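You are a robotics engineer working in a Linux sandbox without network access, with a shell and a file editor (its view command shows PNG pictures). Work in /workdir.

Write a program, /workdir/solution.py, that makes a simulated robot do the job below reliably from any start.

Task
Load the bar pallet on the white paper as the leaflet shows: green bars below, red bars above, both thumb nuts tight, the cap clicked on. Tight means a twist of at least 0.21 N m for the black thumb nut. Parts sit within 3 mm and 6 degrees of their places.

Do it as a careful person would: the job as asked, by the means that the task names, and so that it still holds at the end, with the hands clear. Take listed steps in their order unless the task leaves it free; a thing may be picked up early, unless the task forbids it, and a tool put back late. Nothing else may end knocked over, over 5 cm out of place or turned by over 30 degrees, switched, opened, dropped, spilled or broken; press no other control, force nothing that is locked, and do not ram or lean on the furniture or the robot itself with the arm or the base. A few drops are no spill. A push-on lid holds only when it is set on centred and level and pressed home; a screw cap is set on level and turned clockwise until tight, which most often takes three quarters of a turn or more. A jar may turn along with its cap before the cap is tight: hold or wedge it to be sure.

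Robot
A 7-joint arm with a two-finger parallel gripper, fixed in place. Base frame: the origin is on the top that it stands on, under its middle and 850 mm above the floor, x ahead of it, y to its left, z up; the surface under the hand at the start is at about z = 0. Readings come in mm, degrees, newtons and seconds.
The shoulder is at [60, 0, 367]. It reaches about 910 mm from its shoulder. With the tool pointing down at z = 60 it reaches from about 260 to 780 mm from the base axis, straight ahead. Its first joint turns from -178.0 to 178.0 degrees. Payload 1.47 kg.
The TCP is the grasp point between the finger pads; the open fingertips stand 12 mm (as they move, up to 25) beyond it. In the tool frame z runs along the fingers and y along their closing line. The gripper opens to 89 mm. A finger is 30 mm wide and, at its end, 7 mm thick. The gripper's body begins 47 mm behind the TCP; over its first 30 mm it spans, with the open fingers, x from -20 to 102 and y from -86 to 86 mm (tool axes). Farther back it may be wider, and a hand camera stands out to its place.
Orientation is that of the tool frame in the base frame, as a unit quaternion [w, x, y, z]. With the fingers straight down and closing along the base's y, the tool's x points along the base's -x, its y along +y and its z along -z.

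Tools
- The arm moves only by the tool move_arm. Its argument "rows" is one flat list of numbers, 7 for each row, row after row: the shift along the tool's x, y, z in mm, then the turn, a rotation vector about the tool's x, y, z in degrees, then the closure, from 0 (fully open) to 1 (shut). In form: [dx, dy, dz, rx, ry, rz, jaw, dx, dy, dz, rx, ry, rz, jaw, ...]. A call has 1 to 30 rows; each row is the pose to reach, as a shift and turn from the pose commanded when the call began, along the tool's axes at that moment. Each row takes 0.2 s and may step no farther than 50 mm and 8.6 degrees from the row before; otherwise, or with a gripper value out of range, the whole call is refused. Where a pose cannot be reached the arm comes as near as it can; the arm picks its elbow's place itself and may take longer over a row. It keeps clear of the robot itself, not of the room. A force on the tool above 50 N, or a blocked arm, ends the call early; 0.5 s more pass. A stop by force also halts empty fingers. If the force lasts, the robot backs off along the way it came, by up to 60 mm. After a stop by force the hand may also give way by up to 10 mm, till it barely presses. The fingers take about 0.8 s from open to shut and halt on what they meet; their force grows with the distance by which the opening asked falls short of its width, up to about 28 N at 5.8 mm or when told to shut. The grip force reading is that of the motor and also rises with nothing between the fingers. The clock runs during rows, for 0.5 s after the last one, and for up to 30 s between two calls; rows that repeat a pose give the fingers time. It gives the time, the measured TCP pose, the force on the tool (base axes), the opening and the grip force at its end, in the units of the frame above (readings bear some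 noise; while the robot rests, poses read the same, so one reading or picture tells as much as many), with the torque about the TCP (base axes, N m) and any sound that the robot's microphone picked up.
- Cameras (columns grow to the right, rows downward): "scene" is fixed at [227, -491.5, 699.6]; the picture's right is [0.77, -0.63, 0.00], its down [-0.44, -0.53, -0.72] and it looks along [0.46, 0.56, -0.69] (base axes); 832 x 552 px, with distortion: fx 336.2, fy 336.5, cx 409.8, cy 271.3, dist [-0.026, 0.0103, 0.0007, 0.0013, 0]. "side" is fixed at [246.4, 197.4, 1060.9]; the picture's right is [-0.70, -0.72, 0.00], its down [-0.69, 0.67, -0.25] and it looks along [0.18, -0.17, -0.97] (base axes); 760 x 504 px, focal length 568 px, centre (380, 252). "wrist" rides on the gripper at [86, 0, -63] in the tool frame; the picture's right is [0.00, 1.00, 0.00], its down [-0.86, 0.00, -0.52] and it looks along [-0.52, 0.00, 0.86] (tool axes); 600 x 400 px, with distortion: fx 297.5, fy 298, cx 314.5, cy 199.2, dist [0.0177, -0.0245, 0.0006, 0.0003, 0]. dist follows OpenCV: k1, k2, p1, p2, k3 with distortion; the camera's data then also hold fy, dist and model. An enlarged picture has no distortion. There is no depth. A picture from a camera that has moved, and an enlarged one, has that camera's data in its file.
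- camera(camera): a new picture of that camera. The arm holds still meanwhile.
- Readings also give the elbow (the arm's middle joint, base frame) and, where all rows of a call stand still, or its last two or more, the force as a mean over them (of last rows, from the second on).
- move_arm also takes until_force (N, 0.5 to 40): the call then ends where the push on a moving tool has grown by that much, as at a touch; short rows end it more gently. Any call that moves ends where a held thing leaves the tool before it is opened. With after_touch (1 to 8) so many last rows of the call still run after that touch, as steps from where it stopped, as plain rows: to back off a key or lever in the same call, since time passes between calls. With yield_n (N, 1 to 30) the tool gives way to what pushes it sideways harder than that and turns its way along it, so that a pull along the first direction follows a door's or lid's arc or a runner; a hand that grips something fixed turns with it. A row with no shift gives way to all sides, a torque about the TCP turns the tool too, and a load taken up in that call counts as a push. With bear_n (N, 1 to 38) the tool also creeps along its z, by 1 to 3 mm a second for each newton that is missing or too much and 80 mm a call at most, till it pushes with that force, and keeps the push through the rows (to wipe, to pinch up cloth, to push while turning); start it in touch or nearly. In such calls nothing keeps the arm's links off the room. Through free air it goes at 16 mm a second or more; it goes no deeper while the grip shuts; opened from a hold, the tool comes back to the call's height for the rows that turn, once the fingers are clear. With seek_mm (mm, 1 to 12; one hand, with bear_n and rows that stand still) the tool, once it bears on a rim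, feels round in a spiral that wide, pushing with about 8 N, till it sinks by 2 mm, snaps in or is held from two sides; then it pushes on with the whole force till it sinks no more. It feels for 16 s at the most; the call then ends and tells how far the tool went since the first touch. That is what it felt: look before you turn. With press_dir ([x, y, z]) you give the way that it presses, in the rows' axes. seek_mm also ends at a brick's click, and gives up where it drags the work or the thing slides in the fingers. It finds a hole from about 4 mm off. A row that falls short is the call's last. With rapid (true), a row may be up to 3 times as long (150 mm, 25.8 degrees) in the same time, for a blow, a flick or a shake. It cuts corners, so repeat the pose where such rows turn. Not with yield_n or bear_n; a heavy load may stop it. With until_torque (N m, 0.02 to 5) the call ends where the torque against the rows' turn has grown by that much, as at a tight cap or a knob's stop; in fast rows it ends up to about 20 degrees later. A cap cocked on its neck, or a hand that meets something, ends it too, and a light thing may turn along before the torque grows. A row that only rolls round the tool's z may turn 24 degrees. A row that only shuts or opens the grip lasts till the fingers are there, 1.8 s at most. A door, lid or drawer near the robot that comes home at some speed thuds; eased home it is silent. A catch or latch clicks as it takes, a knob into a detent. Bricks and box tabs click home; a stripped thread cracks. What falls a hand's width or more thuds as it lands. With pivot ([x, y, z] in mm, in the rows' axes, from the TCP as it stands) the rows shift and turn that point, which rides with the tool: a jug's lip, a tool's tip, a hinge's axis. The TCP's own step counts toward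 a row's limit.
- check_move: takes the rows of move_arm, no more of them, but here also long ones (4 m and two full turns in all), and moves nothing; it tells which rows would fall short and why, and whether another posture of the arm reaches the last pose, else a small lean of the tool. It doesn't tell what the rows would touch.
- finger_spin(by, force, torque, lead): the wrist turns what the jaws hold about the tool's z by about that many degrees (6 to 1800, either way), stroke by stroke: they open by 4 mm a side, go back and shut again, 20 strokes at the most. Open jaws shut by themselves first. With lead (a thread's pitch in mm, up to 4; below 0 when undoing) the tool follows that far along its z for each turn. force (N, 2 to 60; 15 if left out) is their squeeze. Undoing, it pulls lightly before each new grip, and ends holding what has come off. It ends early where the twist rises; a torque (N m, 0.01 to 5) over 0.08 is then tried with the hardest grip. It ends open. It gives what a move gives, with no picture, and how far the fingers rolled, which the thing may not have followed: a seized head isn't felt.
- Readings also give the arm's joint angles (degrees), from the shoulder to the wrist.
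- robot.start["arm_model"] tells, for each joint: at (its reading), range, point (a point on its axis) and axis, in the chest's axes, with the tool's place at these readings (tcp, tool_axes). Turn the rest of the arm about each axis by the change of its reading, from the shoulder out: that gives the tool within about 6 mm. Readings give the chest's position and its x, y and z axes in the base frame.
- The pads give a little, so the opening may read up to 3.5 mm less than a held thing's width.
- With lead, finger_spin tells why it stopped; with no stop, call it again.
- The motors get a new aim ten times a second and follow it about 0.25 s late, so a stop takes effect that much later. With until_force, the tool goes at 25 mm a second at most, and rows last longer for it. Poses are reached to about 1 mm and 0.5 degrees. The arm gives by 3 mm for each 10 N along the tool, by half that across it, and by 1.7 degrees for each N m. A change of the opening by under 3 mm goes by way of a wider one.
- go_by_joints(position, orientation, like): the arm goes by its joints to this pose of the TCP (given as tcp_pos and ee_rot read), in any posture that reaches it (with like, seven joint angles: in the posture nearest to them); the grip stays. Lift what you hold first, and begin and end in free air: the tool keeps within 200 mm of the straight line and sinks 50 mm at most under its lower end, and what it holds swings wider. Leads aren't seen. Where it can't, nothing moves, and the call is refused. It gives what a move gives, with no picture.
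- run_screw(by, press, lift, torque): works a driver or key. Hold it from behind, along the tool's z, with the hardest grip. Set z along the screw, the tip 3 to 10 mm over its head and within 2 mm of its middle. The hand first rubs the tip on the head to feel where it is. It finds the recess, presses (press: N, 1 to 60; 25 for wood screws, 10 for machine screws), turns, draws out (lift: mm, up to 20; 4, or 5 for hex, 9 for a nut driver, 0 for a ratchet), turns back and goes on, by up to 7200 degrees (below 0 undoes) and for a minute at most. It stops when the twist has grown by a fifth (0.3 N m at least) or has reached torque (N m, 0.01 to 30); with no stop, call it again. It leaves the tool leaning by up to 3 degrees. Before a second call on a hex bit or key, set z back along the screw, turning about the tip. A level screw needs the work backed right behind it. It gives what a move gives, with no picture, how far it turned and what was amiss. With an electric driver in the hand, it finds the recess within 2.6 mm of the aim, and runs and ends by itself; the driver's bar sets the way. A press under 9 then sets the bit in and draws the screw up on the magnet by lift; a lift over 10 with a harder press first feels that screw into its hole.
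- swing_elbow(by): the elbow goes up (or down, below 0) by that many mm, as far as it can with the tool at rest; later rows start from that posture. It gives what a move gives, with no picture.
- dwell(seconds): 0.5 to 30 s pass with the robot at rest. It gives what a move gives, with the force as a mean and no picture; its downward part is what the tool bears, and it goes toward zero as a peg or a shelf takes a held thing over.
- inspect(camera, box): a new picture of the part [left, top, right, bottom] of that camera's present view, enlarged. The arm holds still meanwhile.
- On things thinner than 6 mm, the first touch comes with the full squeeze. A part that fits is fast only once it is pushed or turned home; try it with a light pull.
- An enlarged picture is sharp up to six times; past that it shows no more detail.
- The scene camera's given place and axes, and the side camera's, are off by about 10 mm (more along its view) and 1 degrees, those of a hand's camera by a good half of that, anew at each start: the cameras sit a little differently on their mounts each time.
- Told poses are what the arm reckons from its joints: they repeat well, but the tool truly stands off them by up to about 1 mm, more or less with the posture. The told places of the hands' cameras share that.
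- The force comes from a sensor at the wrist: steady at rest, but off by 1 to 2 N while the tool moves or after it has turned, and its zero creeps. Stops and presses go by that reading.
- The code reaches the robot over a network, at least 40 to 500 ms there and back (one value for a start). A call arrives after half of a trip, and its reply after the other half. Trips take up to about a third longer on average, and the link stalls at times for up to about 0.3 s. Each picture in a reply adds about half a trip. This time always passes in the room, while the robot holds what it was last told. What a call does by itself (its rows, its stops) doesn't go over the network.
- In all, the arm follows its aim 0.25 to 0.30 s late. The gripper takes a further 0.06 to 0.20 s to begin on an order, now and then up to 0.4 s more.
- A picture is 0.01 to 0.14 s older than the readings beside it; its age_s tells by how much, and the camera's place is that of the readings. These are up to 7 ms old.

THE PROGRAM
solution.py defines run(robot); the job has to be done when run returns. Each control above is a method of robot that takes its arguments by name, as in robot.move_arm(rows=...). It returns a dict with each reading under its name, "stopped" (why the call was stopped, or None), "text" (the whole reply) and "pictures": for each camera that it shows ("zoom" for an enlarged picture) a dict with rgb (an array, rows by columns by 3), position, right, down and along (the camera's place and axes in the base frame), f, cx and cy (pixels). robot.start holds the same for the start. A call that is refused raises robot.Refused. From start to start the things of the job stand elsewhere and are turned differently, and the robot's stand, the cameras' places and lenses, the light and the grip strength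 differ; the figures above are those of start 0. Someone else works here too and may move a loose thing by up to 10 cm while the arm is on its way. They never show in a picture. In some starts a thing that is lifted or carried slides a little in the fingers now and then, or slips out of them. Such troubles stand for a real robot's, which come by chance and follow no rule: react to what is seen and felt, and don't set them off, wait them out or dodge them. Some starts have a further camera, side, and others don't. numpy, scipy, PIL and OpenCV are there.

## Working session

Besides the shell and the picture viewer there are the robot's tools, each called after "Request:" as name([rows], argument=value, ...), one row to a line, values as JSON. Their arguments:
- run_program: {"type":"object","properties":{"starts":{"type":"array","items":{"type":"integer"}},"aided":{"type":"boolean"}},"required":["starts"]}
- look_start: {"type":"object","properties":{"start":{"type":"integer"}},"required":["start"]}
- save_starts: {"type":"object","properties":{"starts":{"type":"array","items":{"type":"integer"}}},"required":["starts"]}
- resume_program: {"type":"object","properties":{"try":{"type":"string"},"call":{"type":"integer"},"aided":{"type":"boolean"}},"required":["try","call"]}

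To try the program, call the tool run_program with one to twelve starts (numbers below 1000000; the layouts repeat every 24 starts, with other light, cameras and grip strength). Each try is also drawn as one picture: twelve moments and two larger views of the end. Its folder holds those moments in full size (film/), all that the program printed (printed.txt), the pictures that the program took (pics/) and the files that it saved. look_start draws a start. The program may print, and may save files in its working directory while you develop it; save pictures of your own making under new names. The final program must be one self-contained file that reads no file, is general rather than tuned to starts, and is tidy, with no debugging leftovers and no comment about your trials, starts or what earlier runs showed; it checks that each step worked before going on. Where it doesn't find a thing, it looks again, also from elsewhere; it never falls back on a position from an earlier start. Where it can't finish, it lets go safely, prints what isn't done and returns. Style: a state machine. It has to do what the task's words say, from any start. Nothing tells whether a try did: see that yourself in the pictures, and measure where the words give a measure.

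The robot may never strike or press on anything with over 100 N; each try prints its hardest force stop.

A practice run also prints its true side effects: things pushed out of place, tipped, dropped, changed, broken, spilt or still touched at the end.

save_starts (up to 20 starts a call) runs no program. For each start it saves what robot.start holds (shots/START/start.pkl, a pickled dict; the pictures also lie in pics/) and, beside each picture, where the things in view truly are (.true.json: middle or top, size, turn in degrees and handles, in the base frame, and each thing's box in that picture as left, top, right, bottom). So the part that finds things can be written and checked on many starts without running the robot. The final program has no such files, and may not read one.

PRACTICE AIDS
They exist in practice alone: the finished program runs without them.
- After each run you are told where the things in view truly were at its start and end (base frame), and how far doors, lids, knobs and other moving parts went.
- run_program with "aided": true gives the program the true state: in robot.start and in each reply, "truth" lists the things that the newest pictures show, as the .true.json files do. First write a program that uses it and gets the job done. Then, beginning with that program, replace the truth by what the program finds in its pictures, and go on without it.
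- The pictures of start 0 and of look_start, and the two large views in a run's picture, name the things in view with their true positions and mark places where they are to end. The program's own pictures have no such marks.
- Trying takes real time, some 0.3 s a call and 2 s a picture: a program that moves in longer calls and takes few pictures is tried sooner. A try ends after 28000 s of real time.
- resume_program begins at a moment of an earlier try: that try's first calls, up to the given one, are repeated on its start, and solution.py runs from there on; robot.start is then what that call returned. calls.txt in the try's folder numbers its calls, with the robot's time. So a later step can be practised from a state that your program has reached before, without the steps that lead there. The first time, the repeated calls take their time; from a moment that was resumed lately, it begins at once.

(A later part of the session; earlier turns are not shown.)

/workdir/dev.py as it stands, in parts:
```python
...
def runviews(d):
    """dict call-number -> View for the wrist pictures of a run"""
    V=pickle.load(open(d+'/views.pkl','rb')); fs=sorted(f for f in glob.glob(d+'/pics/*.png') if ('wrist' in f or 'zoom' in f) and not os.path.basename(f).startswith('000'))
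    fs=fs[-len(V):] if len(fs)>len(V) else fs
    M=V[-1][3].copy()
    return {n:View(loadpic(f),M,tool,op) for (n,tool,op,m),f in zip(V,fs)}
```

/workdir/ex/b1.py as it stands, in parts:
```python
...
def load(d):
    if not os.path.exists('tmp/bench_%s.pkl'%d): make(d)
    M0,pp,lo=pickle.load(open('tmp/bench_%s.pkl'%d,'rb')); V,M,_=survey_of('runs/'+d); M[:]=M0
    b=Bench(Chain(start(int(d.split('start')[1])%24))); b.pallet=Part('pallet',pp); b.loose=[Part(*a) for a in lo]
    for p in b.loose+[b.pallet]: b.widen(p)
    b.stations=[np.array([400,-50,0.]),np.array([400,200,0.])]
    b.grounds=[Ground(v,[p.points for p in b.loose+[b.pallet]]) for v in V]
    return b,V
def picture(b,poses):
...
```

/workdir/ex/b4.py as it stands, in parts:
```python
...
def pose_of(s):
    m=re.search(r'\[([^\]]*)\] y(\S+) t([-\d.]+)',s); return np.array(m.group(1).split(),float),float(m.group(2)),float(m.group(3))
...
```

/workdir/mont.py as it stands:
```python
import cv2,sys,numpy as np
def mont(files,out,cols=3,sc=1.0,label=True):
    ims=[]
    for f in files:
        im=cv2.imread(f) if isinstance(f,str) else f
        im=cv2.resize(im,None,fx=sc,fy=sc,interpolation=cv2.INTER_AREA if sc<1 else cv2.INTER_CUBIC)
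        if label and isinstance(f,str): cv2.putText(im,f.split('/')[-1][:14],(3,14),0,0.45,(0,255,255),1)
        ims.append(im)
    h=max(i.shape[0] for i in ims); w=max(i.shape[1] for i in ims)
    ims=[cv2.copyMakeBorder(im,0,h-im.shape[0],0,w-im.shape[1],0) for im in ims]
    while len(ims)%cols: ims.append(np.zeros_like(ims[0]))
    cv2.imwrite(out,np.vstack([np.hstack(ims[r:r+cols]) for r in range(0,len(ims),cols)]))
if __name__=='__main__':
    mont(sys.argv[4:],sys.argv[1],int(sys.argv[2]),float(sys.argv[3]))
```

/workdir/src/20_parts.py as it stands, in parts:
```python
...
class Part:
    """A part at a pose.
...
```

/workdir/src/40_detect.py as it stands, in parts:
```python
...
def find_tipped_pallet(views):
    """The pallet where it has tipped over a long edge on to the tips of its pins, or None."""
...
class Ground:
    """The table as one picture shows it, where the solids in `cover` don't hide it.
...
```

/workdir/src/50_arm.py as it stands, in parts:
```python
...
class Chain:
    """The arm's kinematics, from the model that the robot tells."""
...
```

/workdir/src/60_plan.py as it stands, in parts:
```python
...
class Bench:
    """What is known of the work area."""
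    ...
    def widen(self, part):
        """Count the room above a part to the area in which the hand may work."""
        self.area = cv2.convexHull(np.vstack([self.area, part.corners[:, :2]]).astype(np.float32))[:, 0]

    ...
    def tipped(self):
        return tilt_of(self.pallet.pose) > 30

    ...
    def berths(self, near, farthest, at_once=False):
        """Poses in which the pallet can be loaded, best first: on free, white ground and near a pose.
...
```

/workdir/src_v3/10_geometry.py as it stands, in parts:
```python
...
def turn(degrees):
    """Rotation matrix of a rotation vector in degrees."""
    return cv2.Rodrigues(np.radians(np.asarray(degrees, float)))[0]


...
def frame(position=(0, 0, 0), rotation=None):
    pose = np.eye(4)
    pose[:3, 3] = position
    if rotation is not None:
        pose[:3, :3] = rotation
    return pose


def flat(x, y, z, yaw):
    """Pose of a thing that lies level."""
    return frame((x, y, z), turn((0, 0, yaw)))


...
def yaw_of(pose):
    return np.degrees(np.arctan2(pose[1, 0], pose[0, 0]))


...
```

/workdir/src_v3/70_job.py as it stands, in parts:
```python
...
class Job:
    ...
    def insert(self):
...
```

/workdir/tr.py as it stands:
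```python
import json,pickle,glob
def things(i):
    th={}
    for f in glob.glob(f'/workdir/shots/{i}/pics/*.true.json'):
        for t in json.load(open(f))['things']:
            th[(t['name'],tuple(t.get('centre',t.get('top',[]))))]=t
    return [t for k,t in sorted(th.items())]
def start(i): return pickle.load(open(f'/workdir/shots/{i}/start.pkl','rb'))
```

```bash
cd /workdir && cat src/30_vision.py src/40_detect.py
```

```text
# ---------------------------------------------------------------- pictures and model fitting

class View:
    """One picture with its camera; `mount` corrects the told place of the hand camera."""

    def __init__(self, picture, mount=None, tool=None, opening=None):
        self.rgb = cv2.GaussianBlur(np.asarray(picture["rgb"], np.float32), (0, 0), 0.6)
        self.height, self.width = self.rgb.shape[:2]
        axes = np.array([picture["right"], picture["down"], picture["along"]], float).T
        self.told = frame(picture["position"], Rotation.from_matrix(axes).as_matrix())
        self.focal = np.array([picture["f"], picture.get("fy", picture["f"])], float)
        self.centre = np.array([picture["cx"], picture["cy"]], float) - 0.5
        self.dist = np.array(picture.get("dist", np.zeros(5)), float)
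        self.mount = np.eye(4) if mount is None else mount
        self.tool, self.opening = tool, opening
        self.blocked = np.zeros((self.height, self.width), np.uint8)
        if tool is not None:
            for box in finger_boxes(opening):
                self.paint(self.blocked, carry(tool, block(*box)), 1, self.focal[0] / 100)
            for points in STAND:
                self.paint(self.blocked, points, 1, 1)

    @property
    def pose(self):
        return self.told @ self.mount

    @property
    def eye(self):
        return self.pose[:3, 3]

    def project(self, points, pose=None):
        local = carry(inverse(self.pose if pose is None else pose), points)
        depth = np.maximum(local[..., 2], 1.0)
        x, y = local[..., 0] / depth, local[..., 1] / depth
        k1, k2, p1, p2 = self.dist[:4]
        r2 = np.minimum(x * x + y * y, 2.6)
        gain = 1 + k1 * r2 + k2 * r2 * r2
        bent = np.stack([x * gain + 2 * p1 * x * y + p2 * (r2 + 2 * x * x),
                         y * gain + 2 * p2 * x * y + p1 * (r2 + 2 * y * y)], -1)
        return bent * self.focal + self.centre

    def rays(self, pixels):
        flat_xy = ((np.asarray(pixels, float).reshape(-1, 1, 2) - self.centre) / self.focal)
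        xy = cv2.undistortPoints(flat_xy, np.eye(3), self.dist).reshape(-1, 2)
        return unit(np.c_[xy, np.ones(len(xy))]) @ self.pose[:3, :3].T

    def on_level(self, pixels, z):
        """Where the pixels' rays meet the level z."""
        rays = self.rays(pixels)
        return self.eye + rays * ((z - self.eye[2]) / np.minimum(rays[:, 2:], -1e-3))

    def scale(self, point):
        """Pixels per millimetre at a point."""
        return self.focal[0] / max((np.asarray(point) - self.eye) @ self.pose[:3, 2], 1.0)

    def inside(self, pixels, margin=2):
        u, v = pixels[..., 0], pixels[..., 1]
        return (u >= margin) & (v >= margin) & (u < self.width - 1 - margin) & (v < self.height - 1 - margin)

    def lookup(self, image, pixels):
        u = np.clip(np.round(pixels[..., 0]).astype(int), 0, self.width - 1)
        v = np.clip(np.round(pixels[..., 1]).astype(int), 0, self.height - 1)
        return image[v, u]

    def sees(self, points, margin=2):
        pixels = self.project(points)
        return self.inside(pixels, margin) & (self.lookup(self.blocked, pixels) == 0)

    def paint(self, image, corners, value, grow):
        """Fill the outline of a convex solid, grown by so many pixels."""
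        corners = corners[(corners - self.eye) @ self.pose[:3, 2] > 10]
        if len(corners) < 3:
            return
        hull = cv2.convexHull(np.clip(self.project(corners), -9000, 9000).round().astype(np.int32))
        cv2.fillConvexPoly(image, hull, value)
        cv2.polylines(image, [hull], True, value, max(1, int(2 * grow)))

    def heights(self, cover):
        """For each pixel, the height under which things are hidden by fingers or by `cover`."""
        image = np.full(self.blocked.shape, -99, np.float32)
        for corners in sorted(cover, key=lambda c: c[:, 2].max()):
            self.paint(image, corners, float(corners[:, 2].max()) - 3, 2)
        image[self.blocked > 0] = 9999
        return image


def cue(rgb, name):
    """How strongly colours show a part's look, from about 0 to 1."""
    r, g, b = rgb[..., 0], rgb[..., 1], rgb[..., 2]
    top = np.maximum(np.maximum(r, g), b) + 12
    if name == "red":
        return (r - np.maximum(g, b) - 0.8 * np.maximum(g - b, 0)) / top
    if name == "green":
        return (g - np.maximum(r, 0.85 * b)) / top
    if name == "blue":
        return (b - np.maximum(r, 0.8 * g)) / top
    if name == "yellow":
        return (np.minimum(g, 1.1 * r) - b - 0.6 * np.maximum(0.75 * r - g, 0)) / top
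    return 1 - np.log(top / 12) / 3


def outline(shape, pose, view, heights, spacing=4.0):
    """Visible points of a shape's edges: points (own frame), pixels, outward normals, cues."""
    points, ahead, cues = [], [], []
    for corners, name in shape.solids:
        pixels = np.clip(view.project(carry(pose, corners)), -9000, 9000)
        order = cv2.convexHull(pixels.astype(np.float32), returnPoints=False).ravel()
        order = np.r_[order, order[0]]
        along = np.r_[0, np.cumsum(np.linalg.norm(np.diff(pixels[order], axis=0), axis=1))]
        marks = np.arange(spacing / 2, along[-1], max(spacing, along[-1] / 260))
        side = np.searchsorted(along, marks, "right") - 1
        a, b = corners[order[side]], corners[order[side + 1]]
        spot = a + (b - a) * ((marks - along[side]) / np.diff(along)[side])[:, None]
        points.append(spot)
        ahead.append(spot + 0.1 * unit(b - a))
        cues += [name] * len(spot)
    eye = carry(inverse(pose), view.eye)
    for ends, normals in shape.creases:
        if (normals @ unit(eye - ends.mean(0))).min() > 0.06:
            length = np.linalg.norm(np.diff(view.project(carry(pose, ends)), axis=0))
            spot = np.linspace(*ends, int(np.clip(length / spacing, 1, 90)) + 2)[1:-1]
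            points.append(spot)
            ahead.append(spot + 0.1 * unit(ends[1] - ends[0]))
            cues += ["any"] * len(spot)
    for middle, normal, radius, name in shape.rims:
        if unit(eye - middle) @ normal < 0.3:
            continue
        a = unit(np.cross(normal, (0.6, 0.7, 0.3)))
        b = np.cross(a, normal)
        count = int(np.clip(9 * radius * view.scale(carry(pose, middle)) / spacing, 12, 48))
        angle = np.arange(count)[:, None] * 2 * np.pi / count
        spot = middle + radius * (np.cos(angle) * a + np.sin(angle) * b)
        points.append(spot)
        ahead.append(spot + 0.1 * (np.cos(angle) * b - np.sin(angle) * a))
        cues += [name] * count
    points, ahead = np.vstack(points), np.vstack(ahead)
    pixels = view.project(carry(pose, points))
    tangents = unit(view.project(carry(pose, ahead)) - pixels)
    keep = view.inside(pixels, 3) & (view.lookup(heights, pixels) < carry(pose, points)[:, 2])
    return points[keep], pixels[keep], tangents[keep] @ np.array([[0, -1], [1, 0]]), np.array(cues)[keep]


def find_edges(view, pixels, normals, cues, reach):
    """Offset along each normal to the likeliest edge, and how clear that edge is (0 to 1)."""
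    steps = np.arange(-reach - 2.5, reach + 2.51, 0.5)
    line = pixels[:, None] + steps[:, None] * normals[:, None]
    across = (normals @ np.array([[0, 1], [-1, 0]]))[:, None]
    profile = sum(cv2.remap(view.rgb, (line + k * across).astype(np.float32), None, cv2.INTER_LINEAR,
                            borderMode=cv2.BORDER_REPLICATE) for k in (-1, 0, 1)) / 3
    slope = np.linalg.norm(profile[:, 5:-3] - profile[:, 3:-5], axis=2)
    before, after = profile[:, :-8], profile[:, 8:]
    gate = np.ones_like(slope)
    for name in set(cues) - {"any"}:
        rows = cues == name
        drop = cue(before[rows], name) - cue(after[rows], name)
        gate[rows] = np.clip(drop / (0.1 if name in ("hole", "dark") else 0.2), 0, 1)
    middle = slope[:, 1:-1]
    peak = (middle >= slope[:, :-2]) & (middle > slope[:, 2:])
    offsets = steps[5:-5]
    clear = peak * gate[:, 1:-1] * middle / (middle + 12) * (middle > 3)
    best = np.argmax(clear * np.exp(-0.5 * (offsets / (1.2 * reach)) ** 2), axis=1)
    rows = np.arange(len(best))
    a, b, c = (slope[rows, best + k] for k in range(3))
    fine = 0.25 * (a - c) / np.minimum(a - 2 * b + c, -1e-6)
    return offsets[best] + np.clip(fine, -0.25, 0.25), clear[rows, best]


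def nudged(pose, change, axes):
    """A pose shifted along, and turned about, the given axes through its own origin."""
    return frame(pose[:3, 3] + axes @ change[:3], turn(axes @ change[3:6]) @ pose[:3, :3])


def match_edges(shape, pose, view, heights, reach):
    """Pair a shape's outline with edges: misses (pixels), clearness, span and how the misses move."""
    points, pixels, normals, cues = outline(shape, pose, view, heights)
    if len(points) < 8:
        return None
    span = float(np.clip(np.ceil(max(reach, 0.6) * view.scale(pose[:3, 3])), 2, 60))
    offsets, clear = find_edges(view, pixels, normals, cues, span)
    world = carry(pose, points)
    pull = np.stack([((view.project(world + 0.05 * axis) - pixels) * normals).sum(1) / 0.05 for axis in np.eye(3)], 1)
    return offsets, clear, span, world, pull


def fit_together(parts, views, slack, reach, axes=np.eye(3), cover=(), mount_slack=None):
    """Fit parts to the edges in the views, setting each one's pose and its share of outline on an edge.

    `slack` is how far a pose may be off (mm and degrees, along `axes`) and `reach` how far to look
    for edges at first (mm). With `mount_slack` the hand camera's mount is fitted as well.
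    """
    spread = np.maximum(np.r_[np.tile(slack, len(parts)), np.zeros(6) if mount_slack is None else mount_slack], 1e-4)
    state = np.zeros(len(spread))
    first, mount = [part.pose for part in parts], views[0].mount
    first_mount = mount.copy()
    heights = [view.heights(cover) for view in views]
    for narrowing in (1, 1, 0.6, 0.35, 0.2, 0.1, 0):
        found, owners, leeway = [], [], []
        for k, part in enumerate(parts):
            part.share = part.agreed = part.score = 0.0
            for view, hidden in zip(views, heights):
                match = match_edges(part.shape, part.pose, view, hidden, narrowing * reach)
                if match is None:
                    continue
                offsets, clear, span, world, pull = match
                slopes = np.zeros((len(offsets), len(state)))
                slopes[:, 6 * k:6 * k + 6] = np.c_[pull @ axes, np.radians(np.cross(world - part.middle, pull)) @ axes]
                slopes[:, -6:] = -np.c_[pull @ view.pose[:3, :3],
                                        np.radians(np.cross(world - view.eye, pull)) @ view.pose[:3, :3]]
                found.append((slopes, offsets, clear, np.full(len(clear), span / 4)))
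                owners.append(k)
                leeway.append(max(1.0, (0.9 if part.kind == "pallet" else 0.45) * view.scale(part.middle)))
        if not found:
            return
        slopes, offsets, clear, width = (np.concatenate(column) for column in zip(*found))
        step = np.zeros(len(state))
        for soft in (4, 2, 1, 1, 1):
            weight = clear / (1 + ((slopes @ step - offsets) / (soft * width)) ** 2) ** 2 / (1 + width ** 2)
            normal = slopes.T @ (slopes * weight[:, None]) + np.diag(spread ** -2.0)
            step = np.linalg.solve(normal, slopes.T @ (weight * offsets) - state / spread ** 2)
        state = state + step
        hits = [(np.abs(slopes @ step - offsets) < pixels) & (clear > 0.2)
                for (slopes, offsets, clear, _), pixels in zip(found, leeway)]
        for k, part in enumerate(parts):
            part.pose = nudged(first[k], state[6 * k:6 * k + 6], axes)
            own = [hit for hit, owner in zip(hits, owners) if owner == k]
            shares = [hit.sum() / max(len(hit), 80 if part.kind == "pallet" else 20) for hit in own] or [0.0]
            part.share, part.agreed = max(shares), np.mean(shares)
            part.score = sum(hit.sum() - 0.7 * (~hit).sum() for hit in own)
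        if mount_slack is not None:
            mount[:] = first_mount @ frame(state[-6:-3], turn(state[-3:]))


def fit(kind, pose, views, slack, reach, axes=np.eye(3), cover=(), shape=None):
    part = Part(kind, pose, shape)
    part.views = views
    fit_together([part], views, slack, reach, axes, cover)
    return part

# ---------------------------------------------------------------- finding parts

CELL = 2.0
REST_HEIGHT = {"green": 14.5, "red": 14.5, "divider": 20.0, "strap": 20.0, "nut": 10.0, "cap": 11.0, "pallet": 0.0}


class Overhead:
    """A picture redrawn from above on one level, as far as the arm reaches."""

    def __init__(self, view, level):
        self.view, self.level = view, level
        border = np.mgrid[0:view.width:9j, 0:view.height:9j].reshape(2, -1).T
        spots = np.clip(view.on_level(border, level)[:, :2], (-200, -900), (960, 900))
        self.low = spots.min(0)
        x, y = (np.arange(a, b + CELL, CELL) for a, b in zip(self.low, spots.max(0)))
        grid = np.stack([*np.meshgrid(x, y), np.full((len(y), len(x)), level)], -1)
        self.pixels = view.project(grid)
        self.known = (view.inside(self.pixels) & (view.lookup(view.blocked, self.pixels) == 0)
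                      & ((grid - view.eye) @ view.pose[:3, 2] > 30))
        blur = 0.4 * CELL * view.scale(view.on_level([view.centre], level)[0])
        rgb = cv2.GaussianBlur(view.rgb, (0, 0), blur) if blur > 0.6 else view.rgb
        self.rgb = cv2.remap(rgb, self.pixels.astype(np.float32), None, cv2.INTER_LINEAR)

    def place(self, column, row):
        return np.array([*(self.low + CELL * np.array([column, row])), self.level])

    def stencil(self, kind, pose, spot, border):
        """Weights that average inside a part's outline, and in a border round it."""
        corners = carry(pose, SHAPE[kind].corners)
        slant = (spot - self.view.eye)[:2] / (self.view.eye[2] - self.level)
        shadow = (corners[:, :2] + (corners[:, 2:] - corners[:, 2].mean()) * slant) / CELL
        half = int(np.abs(shadow).max() + border / CELL + 3)
        inner = np.zeros((2 * half + 1,) * 2, np.uint8)
        cv2.fillConvexPoly(inner, cv2.convexHull((16 * (shadow + half)).astype(np.int32)), 1, shift=4)
        away = cv2.distanceTransform(1 - inner, cv2.DIST_L2, 3) * CELL
        ring = (away > 2) & (away <= 2 + border)
        return (inner / inner.sum()).astype(np.float32), (ring / ring.sum()).astype(np.float32)

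    def matches(self, kind, look, least, yaws, border=6, lie=np.eye(4)):
        """Poses where `look` (0 to 1) fills a part's outline and stops there, best first."""
        look = np.where(self.known, look, 0).astype(np.float32)
        unknown = (~self.known).astype(np.float32)
        area = 4 * HALF[kind][0] * HALF[kind][1] / CELL ** 2
        pad, found = int(HALF[kind][0] / CELL) + 8, []
        _, _, stats, middles = cv2.connectedComponentsWithStats((look > 0.5).astype(np.uint8))
        for (left, top, width, height, size), middle in zip(stats[1:], middles[1:]):
            if size < 0.3 * area:
                continue
            window = np.s_[max(top - pad, 0):top + height + pad, max(left - pad, 0):left + width + pad]
            scores = []
            for yaw in yaws:
                inner, ring = self.stencil(kind, flat(0, 0, 0, yaw) @ lie, self.place(*middle), border)
                scores.append(cv2.filter2D(look[window] + 0.4 * unknown[window], -1, inner - ring))
            best, which = np.max(scores, 0), np.argmax(scores, 0)
            peak = (best >= cv2.dilate(best, np.ones((9, 9)))) & (best > least)
            for row, column in np.argwhere(peak):
                x, y, _ = self.place(column + window[1].start, row + window[0].start)
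                found.append((best[row, column], flat(x, y, REST_HEIGHT[kind], yaws[which[row, column]]) @ lie))
        poses = []
        for _, pose in sorted(found, key=lambda match: -match[0]):
            if not any(overlap(kind, pose, other) for other in poses):
                poses.append(pose)
        return poses


@functools.lru_cache(maxsize=3)
def overhead(view, level):
    return Overhead(view, level)


def overlap(kind, a, b):
    """Whether two poses of a kind of part claim the same room."""
    return bool((np.abs(carry(inverse(a), b[:3, 3])[:2]) < 1.6 * np.array(HALF[kind][:2])).all())


def ramp(value, low, high):
    return np.clip((value - low) / (high - low), 0, 1)


def darkness(chart, width):
    """How much darker each place is than what lies round it, for things up to a width."""
    light = np.log(chart.rgb.max(2) + 8)
    cells = int(width / CELL) | 1
    brush = cv2.getStructuringElement(cv2.MORPH_ELLIPSE if cells < 40 else cv2.MORPH_RECT, (cells, cells))
    return cv2.morphologyEx(np.where(chart.known, light, 0), cv2.MORPH_CLOSE, brush) - light


def guess_plates(view, kind):
    """Poses where five dark spots stand like the pallet's pins."""
    chart = overhead(view, REST_HEIGHT[kind] + 4)
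    holes = cv2.morphologyEx(np.where(chart.known, darkness(chart, 18), 0), cv2.MORPH_OPEN, np.ones((2, 2)))
    holes = cv2.GaussianBlur(holes, (0, 0), 1.3)
    around = cv2.medianBlur(np.clip(chart.rgb[::2, ::2], 0, 255).astype(np.uint8), 7).astype(np.float32)
    yellow = cue(around, "yellow")
    suits = yellow > 0.3 if kind == "divider" else (yellow < 0.25) & (np.ptp(around, axis=2) < 0.35 * around.max(2))
    spots = np.argwhere((holes >= cv2.dilate(holes, np.ones((7, 7)))) & (holes > 0.1))
    spots = spots[suits[spots[:, 0] // 2, spots[:, 1] // 2]]
    spots = spots[np.argsort(-holes[tuple(spots.T)])[:400]] @ (1j, 1)
    pattern = np.array([x + 1j * y for x, y, _ in PINS]) / CELL
    way = (spots[None] - spots[:, None]) / (pattern[4] - pattern[0])
    first, last = np.nonzero(np.abs(np.abs(way) - 1) < 0.05)
    places = spots[first, None] + way[first, last, None] * (pattern - pattern[0])
    misses = np.abs(places[:, 1:4, None] - spots).min(2, initial=99).max(1) * CELL
    poses = []
    for k in np.argsort(misses)[:8]:
        middle = places[k, 0] - way[first[k], last[k]] * pattern[0]
        pose = flat(*chart.place(middle.real, middle.imag)[:2], REST_HEIGHT[kind],
                    np.angle(way[first[k], last[k]], deg=True))
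        if misses[k] < 4.5 and not any(overlap(kind, pose, other) for other in poses):
            poses.append(pose)
    return poses


def guess(view, kind):
    """Likely poses of a kind of part in a picture."""
    if kind in PLATES:
        return guess_plates(view, kind)
    chart = overhead(view, REST_HEIGHT[kind] if kind in BARS else 9.0)
    if kind in BARS:
        return chart.matches(kind, ramp(cue(chart.rgb, kind), 0.08, 0.2), 0.5, np.arange(0, 180, 6))
    if kind == "cap":
        return chart.matches(kind, ramp(cue(chart.rgb, "blue"), 0.12, 0.28), 0.45, [0])
    if kind == "nut":
        grey = ramp(np.ptp(chart.rgb, axis=2), 45, 25)
        look = (grey * ramp(darkness(chart, 56), 0.2, 0.55)).astype(np.float32)
        filled = cv2.morphologyEx(look, cv2.MORPH_CLOSE, cv2.getStructuringElement(cv2.MORPH_ELLIPSE, (13, 13)))
        poses = chart.matches(kind, look, 0.45, [0], 5)[:5]
        return poses + [pose for pose in chart.matches(kind, (2 * filled + look) / 3, 0.3, [0], 5)
                        if not any(overlap(kind, pose, other) for other in poses)]
    loaded = np.max([cue(chart.rgb, name) for name in ("red", "green", "yellow")], 0)
    look = np.maximum(ramp(darkness(chart, 170), 0.5, 0.9), 0.45 * ramp(loaded, 0.2, 0.3))
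    return chart.matches(kind, look, 0.45, np.arange(0, 180, 5), 12)[:3]


def colours_at(view, pose, points):
    """Colours of the visible ones among points of a part."""
    world = carry(pose, points)
    return view.lookup(view.rgb, view.project(world)[view.sees(world)])


def hole_contrast(view, pose, middle, radius):
    """How far the colour inside a hole's rim differs from that round it."""
    inside, around = (colours_at(view, pose, drum(*middle[:2], [(r * radius, middle[2]) for r in radii], 10))
                      for radii in ((0.3, 0.65), (1.45, 1.75)))
    if min(len(inside), len(around)) < 8:
        return 0.0
    around = np.median(around, 0)
    return float(np.median(np.linalg.norm(inside - around, axis=1)) / (np.linalg.norm(around) + 20))


def half_turn(pose):
    return pose @ flat(0, 0, 0, 180)


def upside_down(part):
    return part.pose @ frame((0, 0, 5 if part.kind == "nut" else 0), turn((180, 0, 0)))


def right_way_round(part, views, slack, cover=()):
    """Of a part whose outline looks the same from both ends, the way round that its holes or pins show."""
    if part.kind in PLATES:
        return part
    other = upside_down(part) if part.kind in ROUND else half_turn(part.pose)
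    both = [fit(part.kind, pose, views, slack, 2.5, cover=cover) for pose in (part.pose, other)]
    if part.kind not in BARS:
        return max(both, key=lambda p: p.score)
    return max(both, key=lambda p: sum(hole_contrast(view, p.pose, (BAR_HOLE, 0, 12.5), 5.4) for view in views))


def fit_level(kind, pose, views, cover=()):
    slack = (8, 8, 2.5, 0.2, 0.2, 5) if kind == "pallet" else (6, 6, 2.5, 0.7, 0.7, 0.1 if kind in ROUND else 5)
    return right_way_round(fit(kind, pose, views, slack, 7, cover=cover), views, slack, cover)


def fit_askew(part, views, cover=()):
    """The part, or a better fit in which it leans on something or lies on top of it."""
    kind, sight = part.kind, unit(views[0].eye - part.middle)
    level = flat(*part.middle, yaw_of(part.pose) if kind not in ROUND else 0)
    if kind in ROUND:
        tilts = [(2, tilt * heading(yaw)) for tilt in (14, 40, 90, 135) for yaw in range(0, 360, 45)]
        tilts += [(lift, (tilt, 0, 0)) for lift in (0, 25, 50, 75) for tilt in (0, 180)]
    else:
        tilts = [(lift + abs(pitch), (roll, pitch, 0)) for lift in (0, 12, 26, 44)
                 for roll, pitch in ((0, 0), (0, 13), (0, -13), (20, 0), (-20, 0))]
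    slack = (6, 6, 8, 12, 12, 12) if kind in ROUND else (6, 6, 8, 8, 8, 5)
    starts = [part.pose] + [shifted(level @ frame(rotation=turn(tilt)), sight * lift / sight[2]) for lift, tilt in tilts]
    best = max((fit(kind, pose, views, slack, 5, cover=cover) for pose in starts), key=lambda p: p.score)
    best = right_way_round(fit(kind, best.pose, views, slack, 4, cover=cover), views, slack, cover)
    return best if best.score > part.score + 0.15 * abs(best.score) else part


def find_tipped_pallet(views):
    """The pallet where it has tipped over a long edge on to the tips of its pins, or None."""
    slack, starts = (8, 8, 6, 6, 6, 6), []
    for view in views:
        chart = overhead(view, TIPPED[2, 3])
        for pose in chart.matches("pallet", ramp(darkness(chart, 190), 0.5, 0.9), 0.5, np.arange(0, 360, 8), 12, TIPPED)[:2]:
            starts += [pose, flat(*pose[:2, 3], 0, yaw_of(pose) + 180) @ TIPPED]
    rough = [fit("pallet", pose, views, slack, 16) for pose in starts]
    fine = [fit("pallet", pose, views, slack, 5) for part in sorted(rough, key=lambda p: -p.score)[:3]
            for pose in (part.pose, half_turn(part.pose))]
    return max((part for part in fine if part.share > 0.6 and part.agreed > 0.4), key=lambda p: p.score, default=None)


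def detect(view, kinds, cover=()):
    return [fit_level(kind, pose, [view], cover) for kind in kinds for pose in guess(view, kind)[:8]]


def rough_mount(seen):
    """Correct the hand camera's mount till sightings of the same parts from different places coincide."""
    seen = [part for part in seen if part.views]
    if not seen:
        return
    mount, first = seen[0].views[0].mount, seen[0].views[0].mount.copy()
    pixels = [part.views[0].project(part.middle) for part in seen]
    slack = np.array([5, 5, 5, 0.6, 0.6, 0.6])

    def places(change):
        mount[:] = first @ frame(slack[:3] * change[:3], turn(slack[3:] * change[3:]))
        return np.array([part.views[0].on_level(spot, REST_HEIGHT[part.kind])[0] for part, spot in zip(seen, pixels)])

    told = places(np.zeros(6))
    moves = np.stack([places(step) - told for step in np.eye(6)], -1)[:, :2]
    pairs = [(i, j) for (i, a), (j, b) in itertools.combinations(enumerate(seen), 2)
             if a.kind == b.kind and min(a.share, b.share) > 0.7 and a.views[0] is not b.views[0]
             and gap(told[i], told[j]) < 60 and (a.kind in ROUND or abs(a.pose[:3, 0] @ b.pose[:3, 0]) > 0.99)]
    misses = np.array([(told[i] - told[j])[:2] for i, j in pairs]).reshape(-1, 2)
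    slopes = np.array([moves[i] - moves[j] for i, j in pairs]).reshape(-1, 2, 6)

    def solved(weights):
        return -np.linalg.solve(np.einsum("p,pki,pkj->ij", weights, slopes, slopes) + 4 * np.eye(6),
                                np.einsum("p,pki,pk->i", weights, slopes, misses))

    def agreement(change, width):
        return 1 / (1 + np.square((misses + slopes @ change) / width).sum(1)) ** 2

    change = max([np.zeros(6)] + [solved(one) for one in np.eye(len(pairs))],
                 key=lambda c: agreement(c, 6).sum() - c @ c / 20)
    for width in (10, 8, 6, 5, 4):
        change = solved(agreement(change, width))
    for part, place in zip(seen, places(change)):
        part.pose = frame(place, part.pose[:3, :3])


class Ground:
    """The table as one picture shows it, where the solids in `cover` don't hide it.

    A thing shows by its colour or by the dark line at its foot; a shadow or a sheet of paper doesn't.
    """

    def __init__(self, view, cover):
        chart, near = Overhead(view, 0.0), np.ones((3, 3))
        light = cv2.GaussianBlur(np.log(chart.rgb + 16), (0, 0), 1.0)
        grey = light.mean(2)
        edges = ((cv2.morphologyEx(light - grey[..., None], cv2.MORPH_GRADIENT, near).max(2) > 0.1)
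                 | (cv2.morphologyEx(grey, cv2.MORPH_GRADIENT, near) > 0.6)
                 | (cv2.morphologyEx(grey, cv2.MORPH_BLACKHAT, np.ones((5, 5))) > 0.05))
        seen = chart.known & (view.lookup(view.heights(cover), chart.pixels) <= 0)
        room, sight = (CELL * cv2.distanceTransform(np.pad(mask, 1).astype(np.uint8), cv2.DIST_L2, 3)
                       for mask in (seen & ~edges, seen))
        self.low, self.layers = chart.low, np.array([room, sight, np.pad(light.min(2), 1)])

    def at(self, points):
        """For points: the distance to a thing or an unseen place, that to an unseen place, and the whiteness."""
        cells = np.clip(((points[..., :2] - self.low) / CELL + 1.5).astype(int), 0, np.array(self.layers.shape[:0:-1]) - 1)
        return self.layers[:, cells[..., 1], cells[..., 0]]
```

```bash
cd /workdir && cat dev.py | head -70; cat > ex/b8.py <<'E'
import sys,re; sys.path.insert(0,'/workdir'); sys.path.insert(0,'/workdir/ex')
from dev import *
from b1 import picture
from b4 import pose_of
def at_survey(d,k):
    """bench after the k-th survey of a run (upright pallet taken from the log)"""
    V=runviews('runs/'+d); log=open('runs/'+d+'/log.txt').read().split('\n'); n=int(d.split('start')[1])
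    b=Bench(Chain(start(n%24)))
    mi=[i for i,l in enumerate(log) if l.startswith('  mount')][k]; si=max(i for i,l in enumerate(log[:mi]) if l.startswith('SURVEY'))
    cams=[int(l.split()[0][1:]) for l in log[si:mi] if "camera {'camera': 'wrist'" in l]
    views=[V[c] for c in cams]
    M=np.array(eval(re.search(r'mount (\[[^\]]*\])',log[mi]).group(1))); 
    for v in views: v.mount=frame(M[:3],turn(M[3:]))
    p,y,t=pose_of(log[mi].split('pallet')[1])
    if t>30:
        f='tmp/tip_%s_%d.pkl'%(d,k)
        if not os.path.exists(f): pickle.dump(find_tipped_pallet(views).pose,open(f,'wb'))
        b.pallet=Part('pallet',pickle.load(open(f,'rb')))
    else: b.pallet=Part('pallet',flat(*p,y))
    for l in log[mi+1:]:
        if not l.startswith('    '): break
        p,y,t=pose_of(l); b.loose.append(Part(l.split()[0],flat(*p,y)))
    for p in b.loose+[b.pallet]: b.widen(p)
    b.stations=[np.array([400,-50,0.]),np.array([400,200,0.])]
    b.grounds=[Ground(v,[p.points for p in b.loose+[b.pallet]]) for v in views]
    return b,views
if __name__=='__main__':
    ims=[]
    for k in (0,1,2):
        b,V=at_survey('020_start8',k); B=b.berths(b.pallet.pose,160 if b.tipped() else 120)
        print([(p[:2,3].round(),round(yaw_of(p))) for p in B[:5]])
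        ims.append(picture(b,B[:2]))
    from pp import top
    ims+=[cv2.resize(top(at_survey('020_start8',k)[1][2:]),(400,400)) for k in (0,1,2)]
    mont(ims,'tmp/a.png',3,1.2)
E
python3 ex/b8.py
```

```text
import glob,json,pickle,sys,os,time
import numpy as np, cv2
from mont import mont
from tr import things,start
for _f in sorted(glob.glob('/workdir/src/*.py')): exec(compile(open(_f).read(),_f,'exec'))
np.set_printoptions(suppress=True,precision=2,linewidth=170)
def loadpic(f):
    p=json.load(open(f.replace('.png','.json'))); p['rgb']=cv2.imread(f)[...,::-1]; return p
def draw(view,parts,sc=1,cover=(),text=True):
    im=cv2.resize(np.clip(view.rgb,0,255).astype(np.uint8)[...,::-1].copy(),None,fx=sc,fy=sc,interpolation=cv2.INTER_CUBIC)
    H=view.heights(cover)
    for part in parts:
        pts,px,n,c=outline(SHAPE[part.kind],part.pose,view,H)
        if len(px)==0: continue
        o,cl=find_edges(view,px,n,c,2.0)
        for p,nn,oo,k in zip(px,n,o,cl):
            q=((p+.5)*sc-.5); cv2.circle(im,(int(round(q[0])),int(round(q[1]))),0 if sc<1.5 else 1,(255,255,0) if abs(oo)<1.0 and k>.2 else (255,0,255),-1)
        if text:
            q=px.min(0)*sc; cv2.putText(im,'%s%d'%(part.kind[0],part.share*100),(int(q[0]),int(q[1])+8),0,.4,(0,255,255),1)
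    return im
KN={'green':'green anodised bar','red':'red anodised bar','nut':'black thumb nut','cap':'blue cap','strap':'white strap','divider':'yellow divider','pallet':'bar pallet'}
def truth(i,kind):
    T=things(i%24); r=[np.array(t['centre']) for t in T if t['name']==KN[kind]]
    if kind=='pallet' and not r:
        d=[t for t in T if t['name']=='yellow divider'][0]; r=[carry(flat(*d['centre'][:2],0,d['yaw']),[163,-295,0])]
    return r
def runviews(d):
    """dict call-number -> View for the wrist pictures of a run"""
    V=pickle.load(open(d+'/views.pkl','rb')); fs=sorted(f for f in glob.glob(d+'/pics/*.png') if ('wrist' in f or 'zoom' in f) and not os.path.basename(f).startswith('000'))
    fs=fs[-len(V):] if len(fs)>len(V) else fs
    M=V[-1][3].copy()
    return {n:View(loadpic(f),M,tool,op) for (n,tool,op,m),f in zip(V,fs)}
[(array([269., 158.]), 125), (array([265., 162.]), 119), (array([269., 162.]), 131), (array([261., 162.]), 113), (array([233., 190.]), 119)]
[(array([255., 160.]), 112), (array([247., 156.]), 118), (array([251., 148.]), 124), (array([255., 144.]), 130), (array([255., 144.]), 136)]
[(array([275., 122.]), 106), (array([271., 122.]), 112), (array([283., 122.]), 100), (array([271., 122.]), 118), (array([251., 146.]), 118)]
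```

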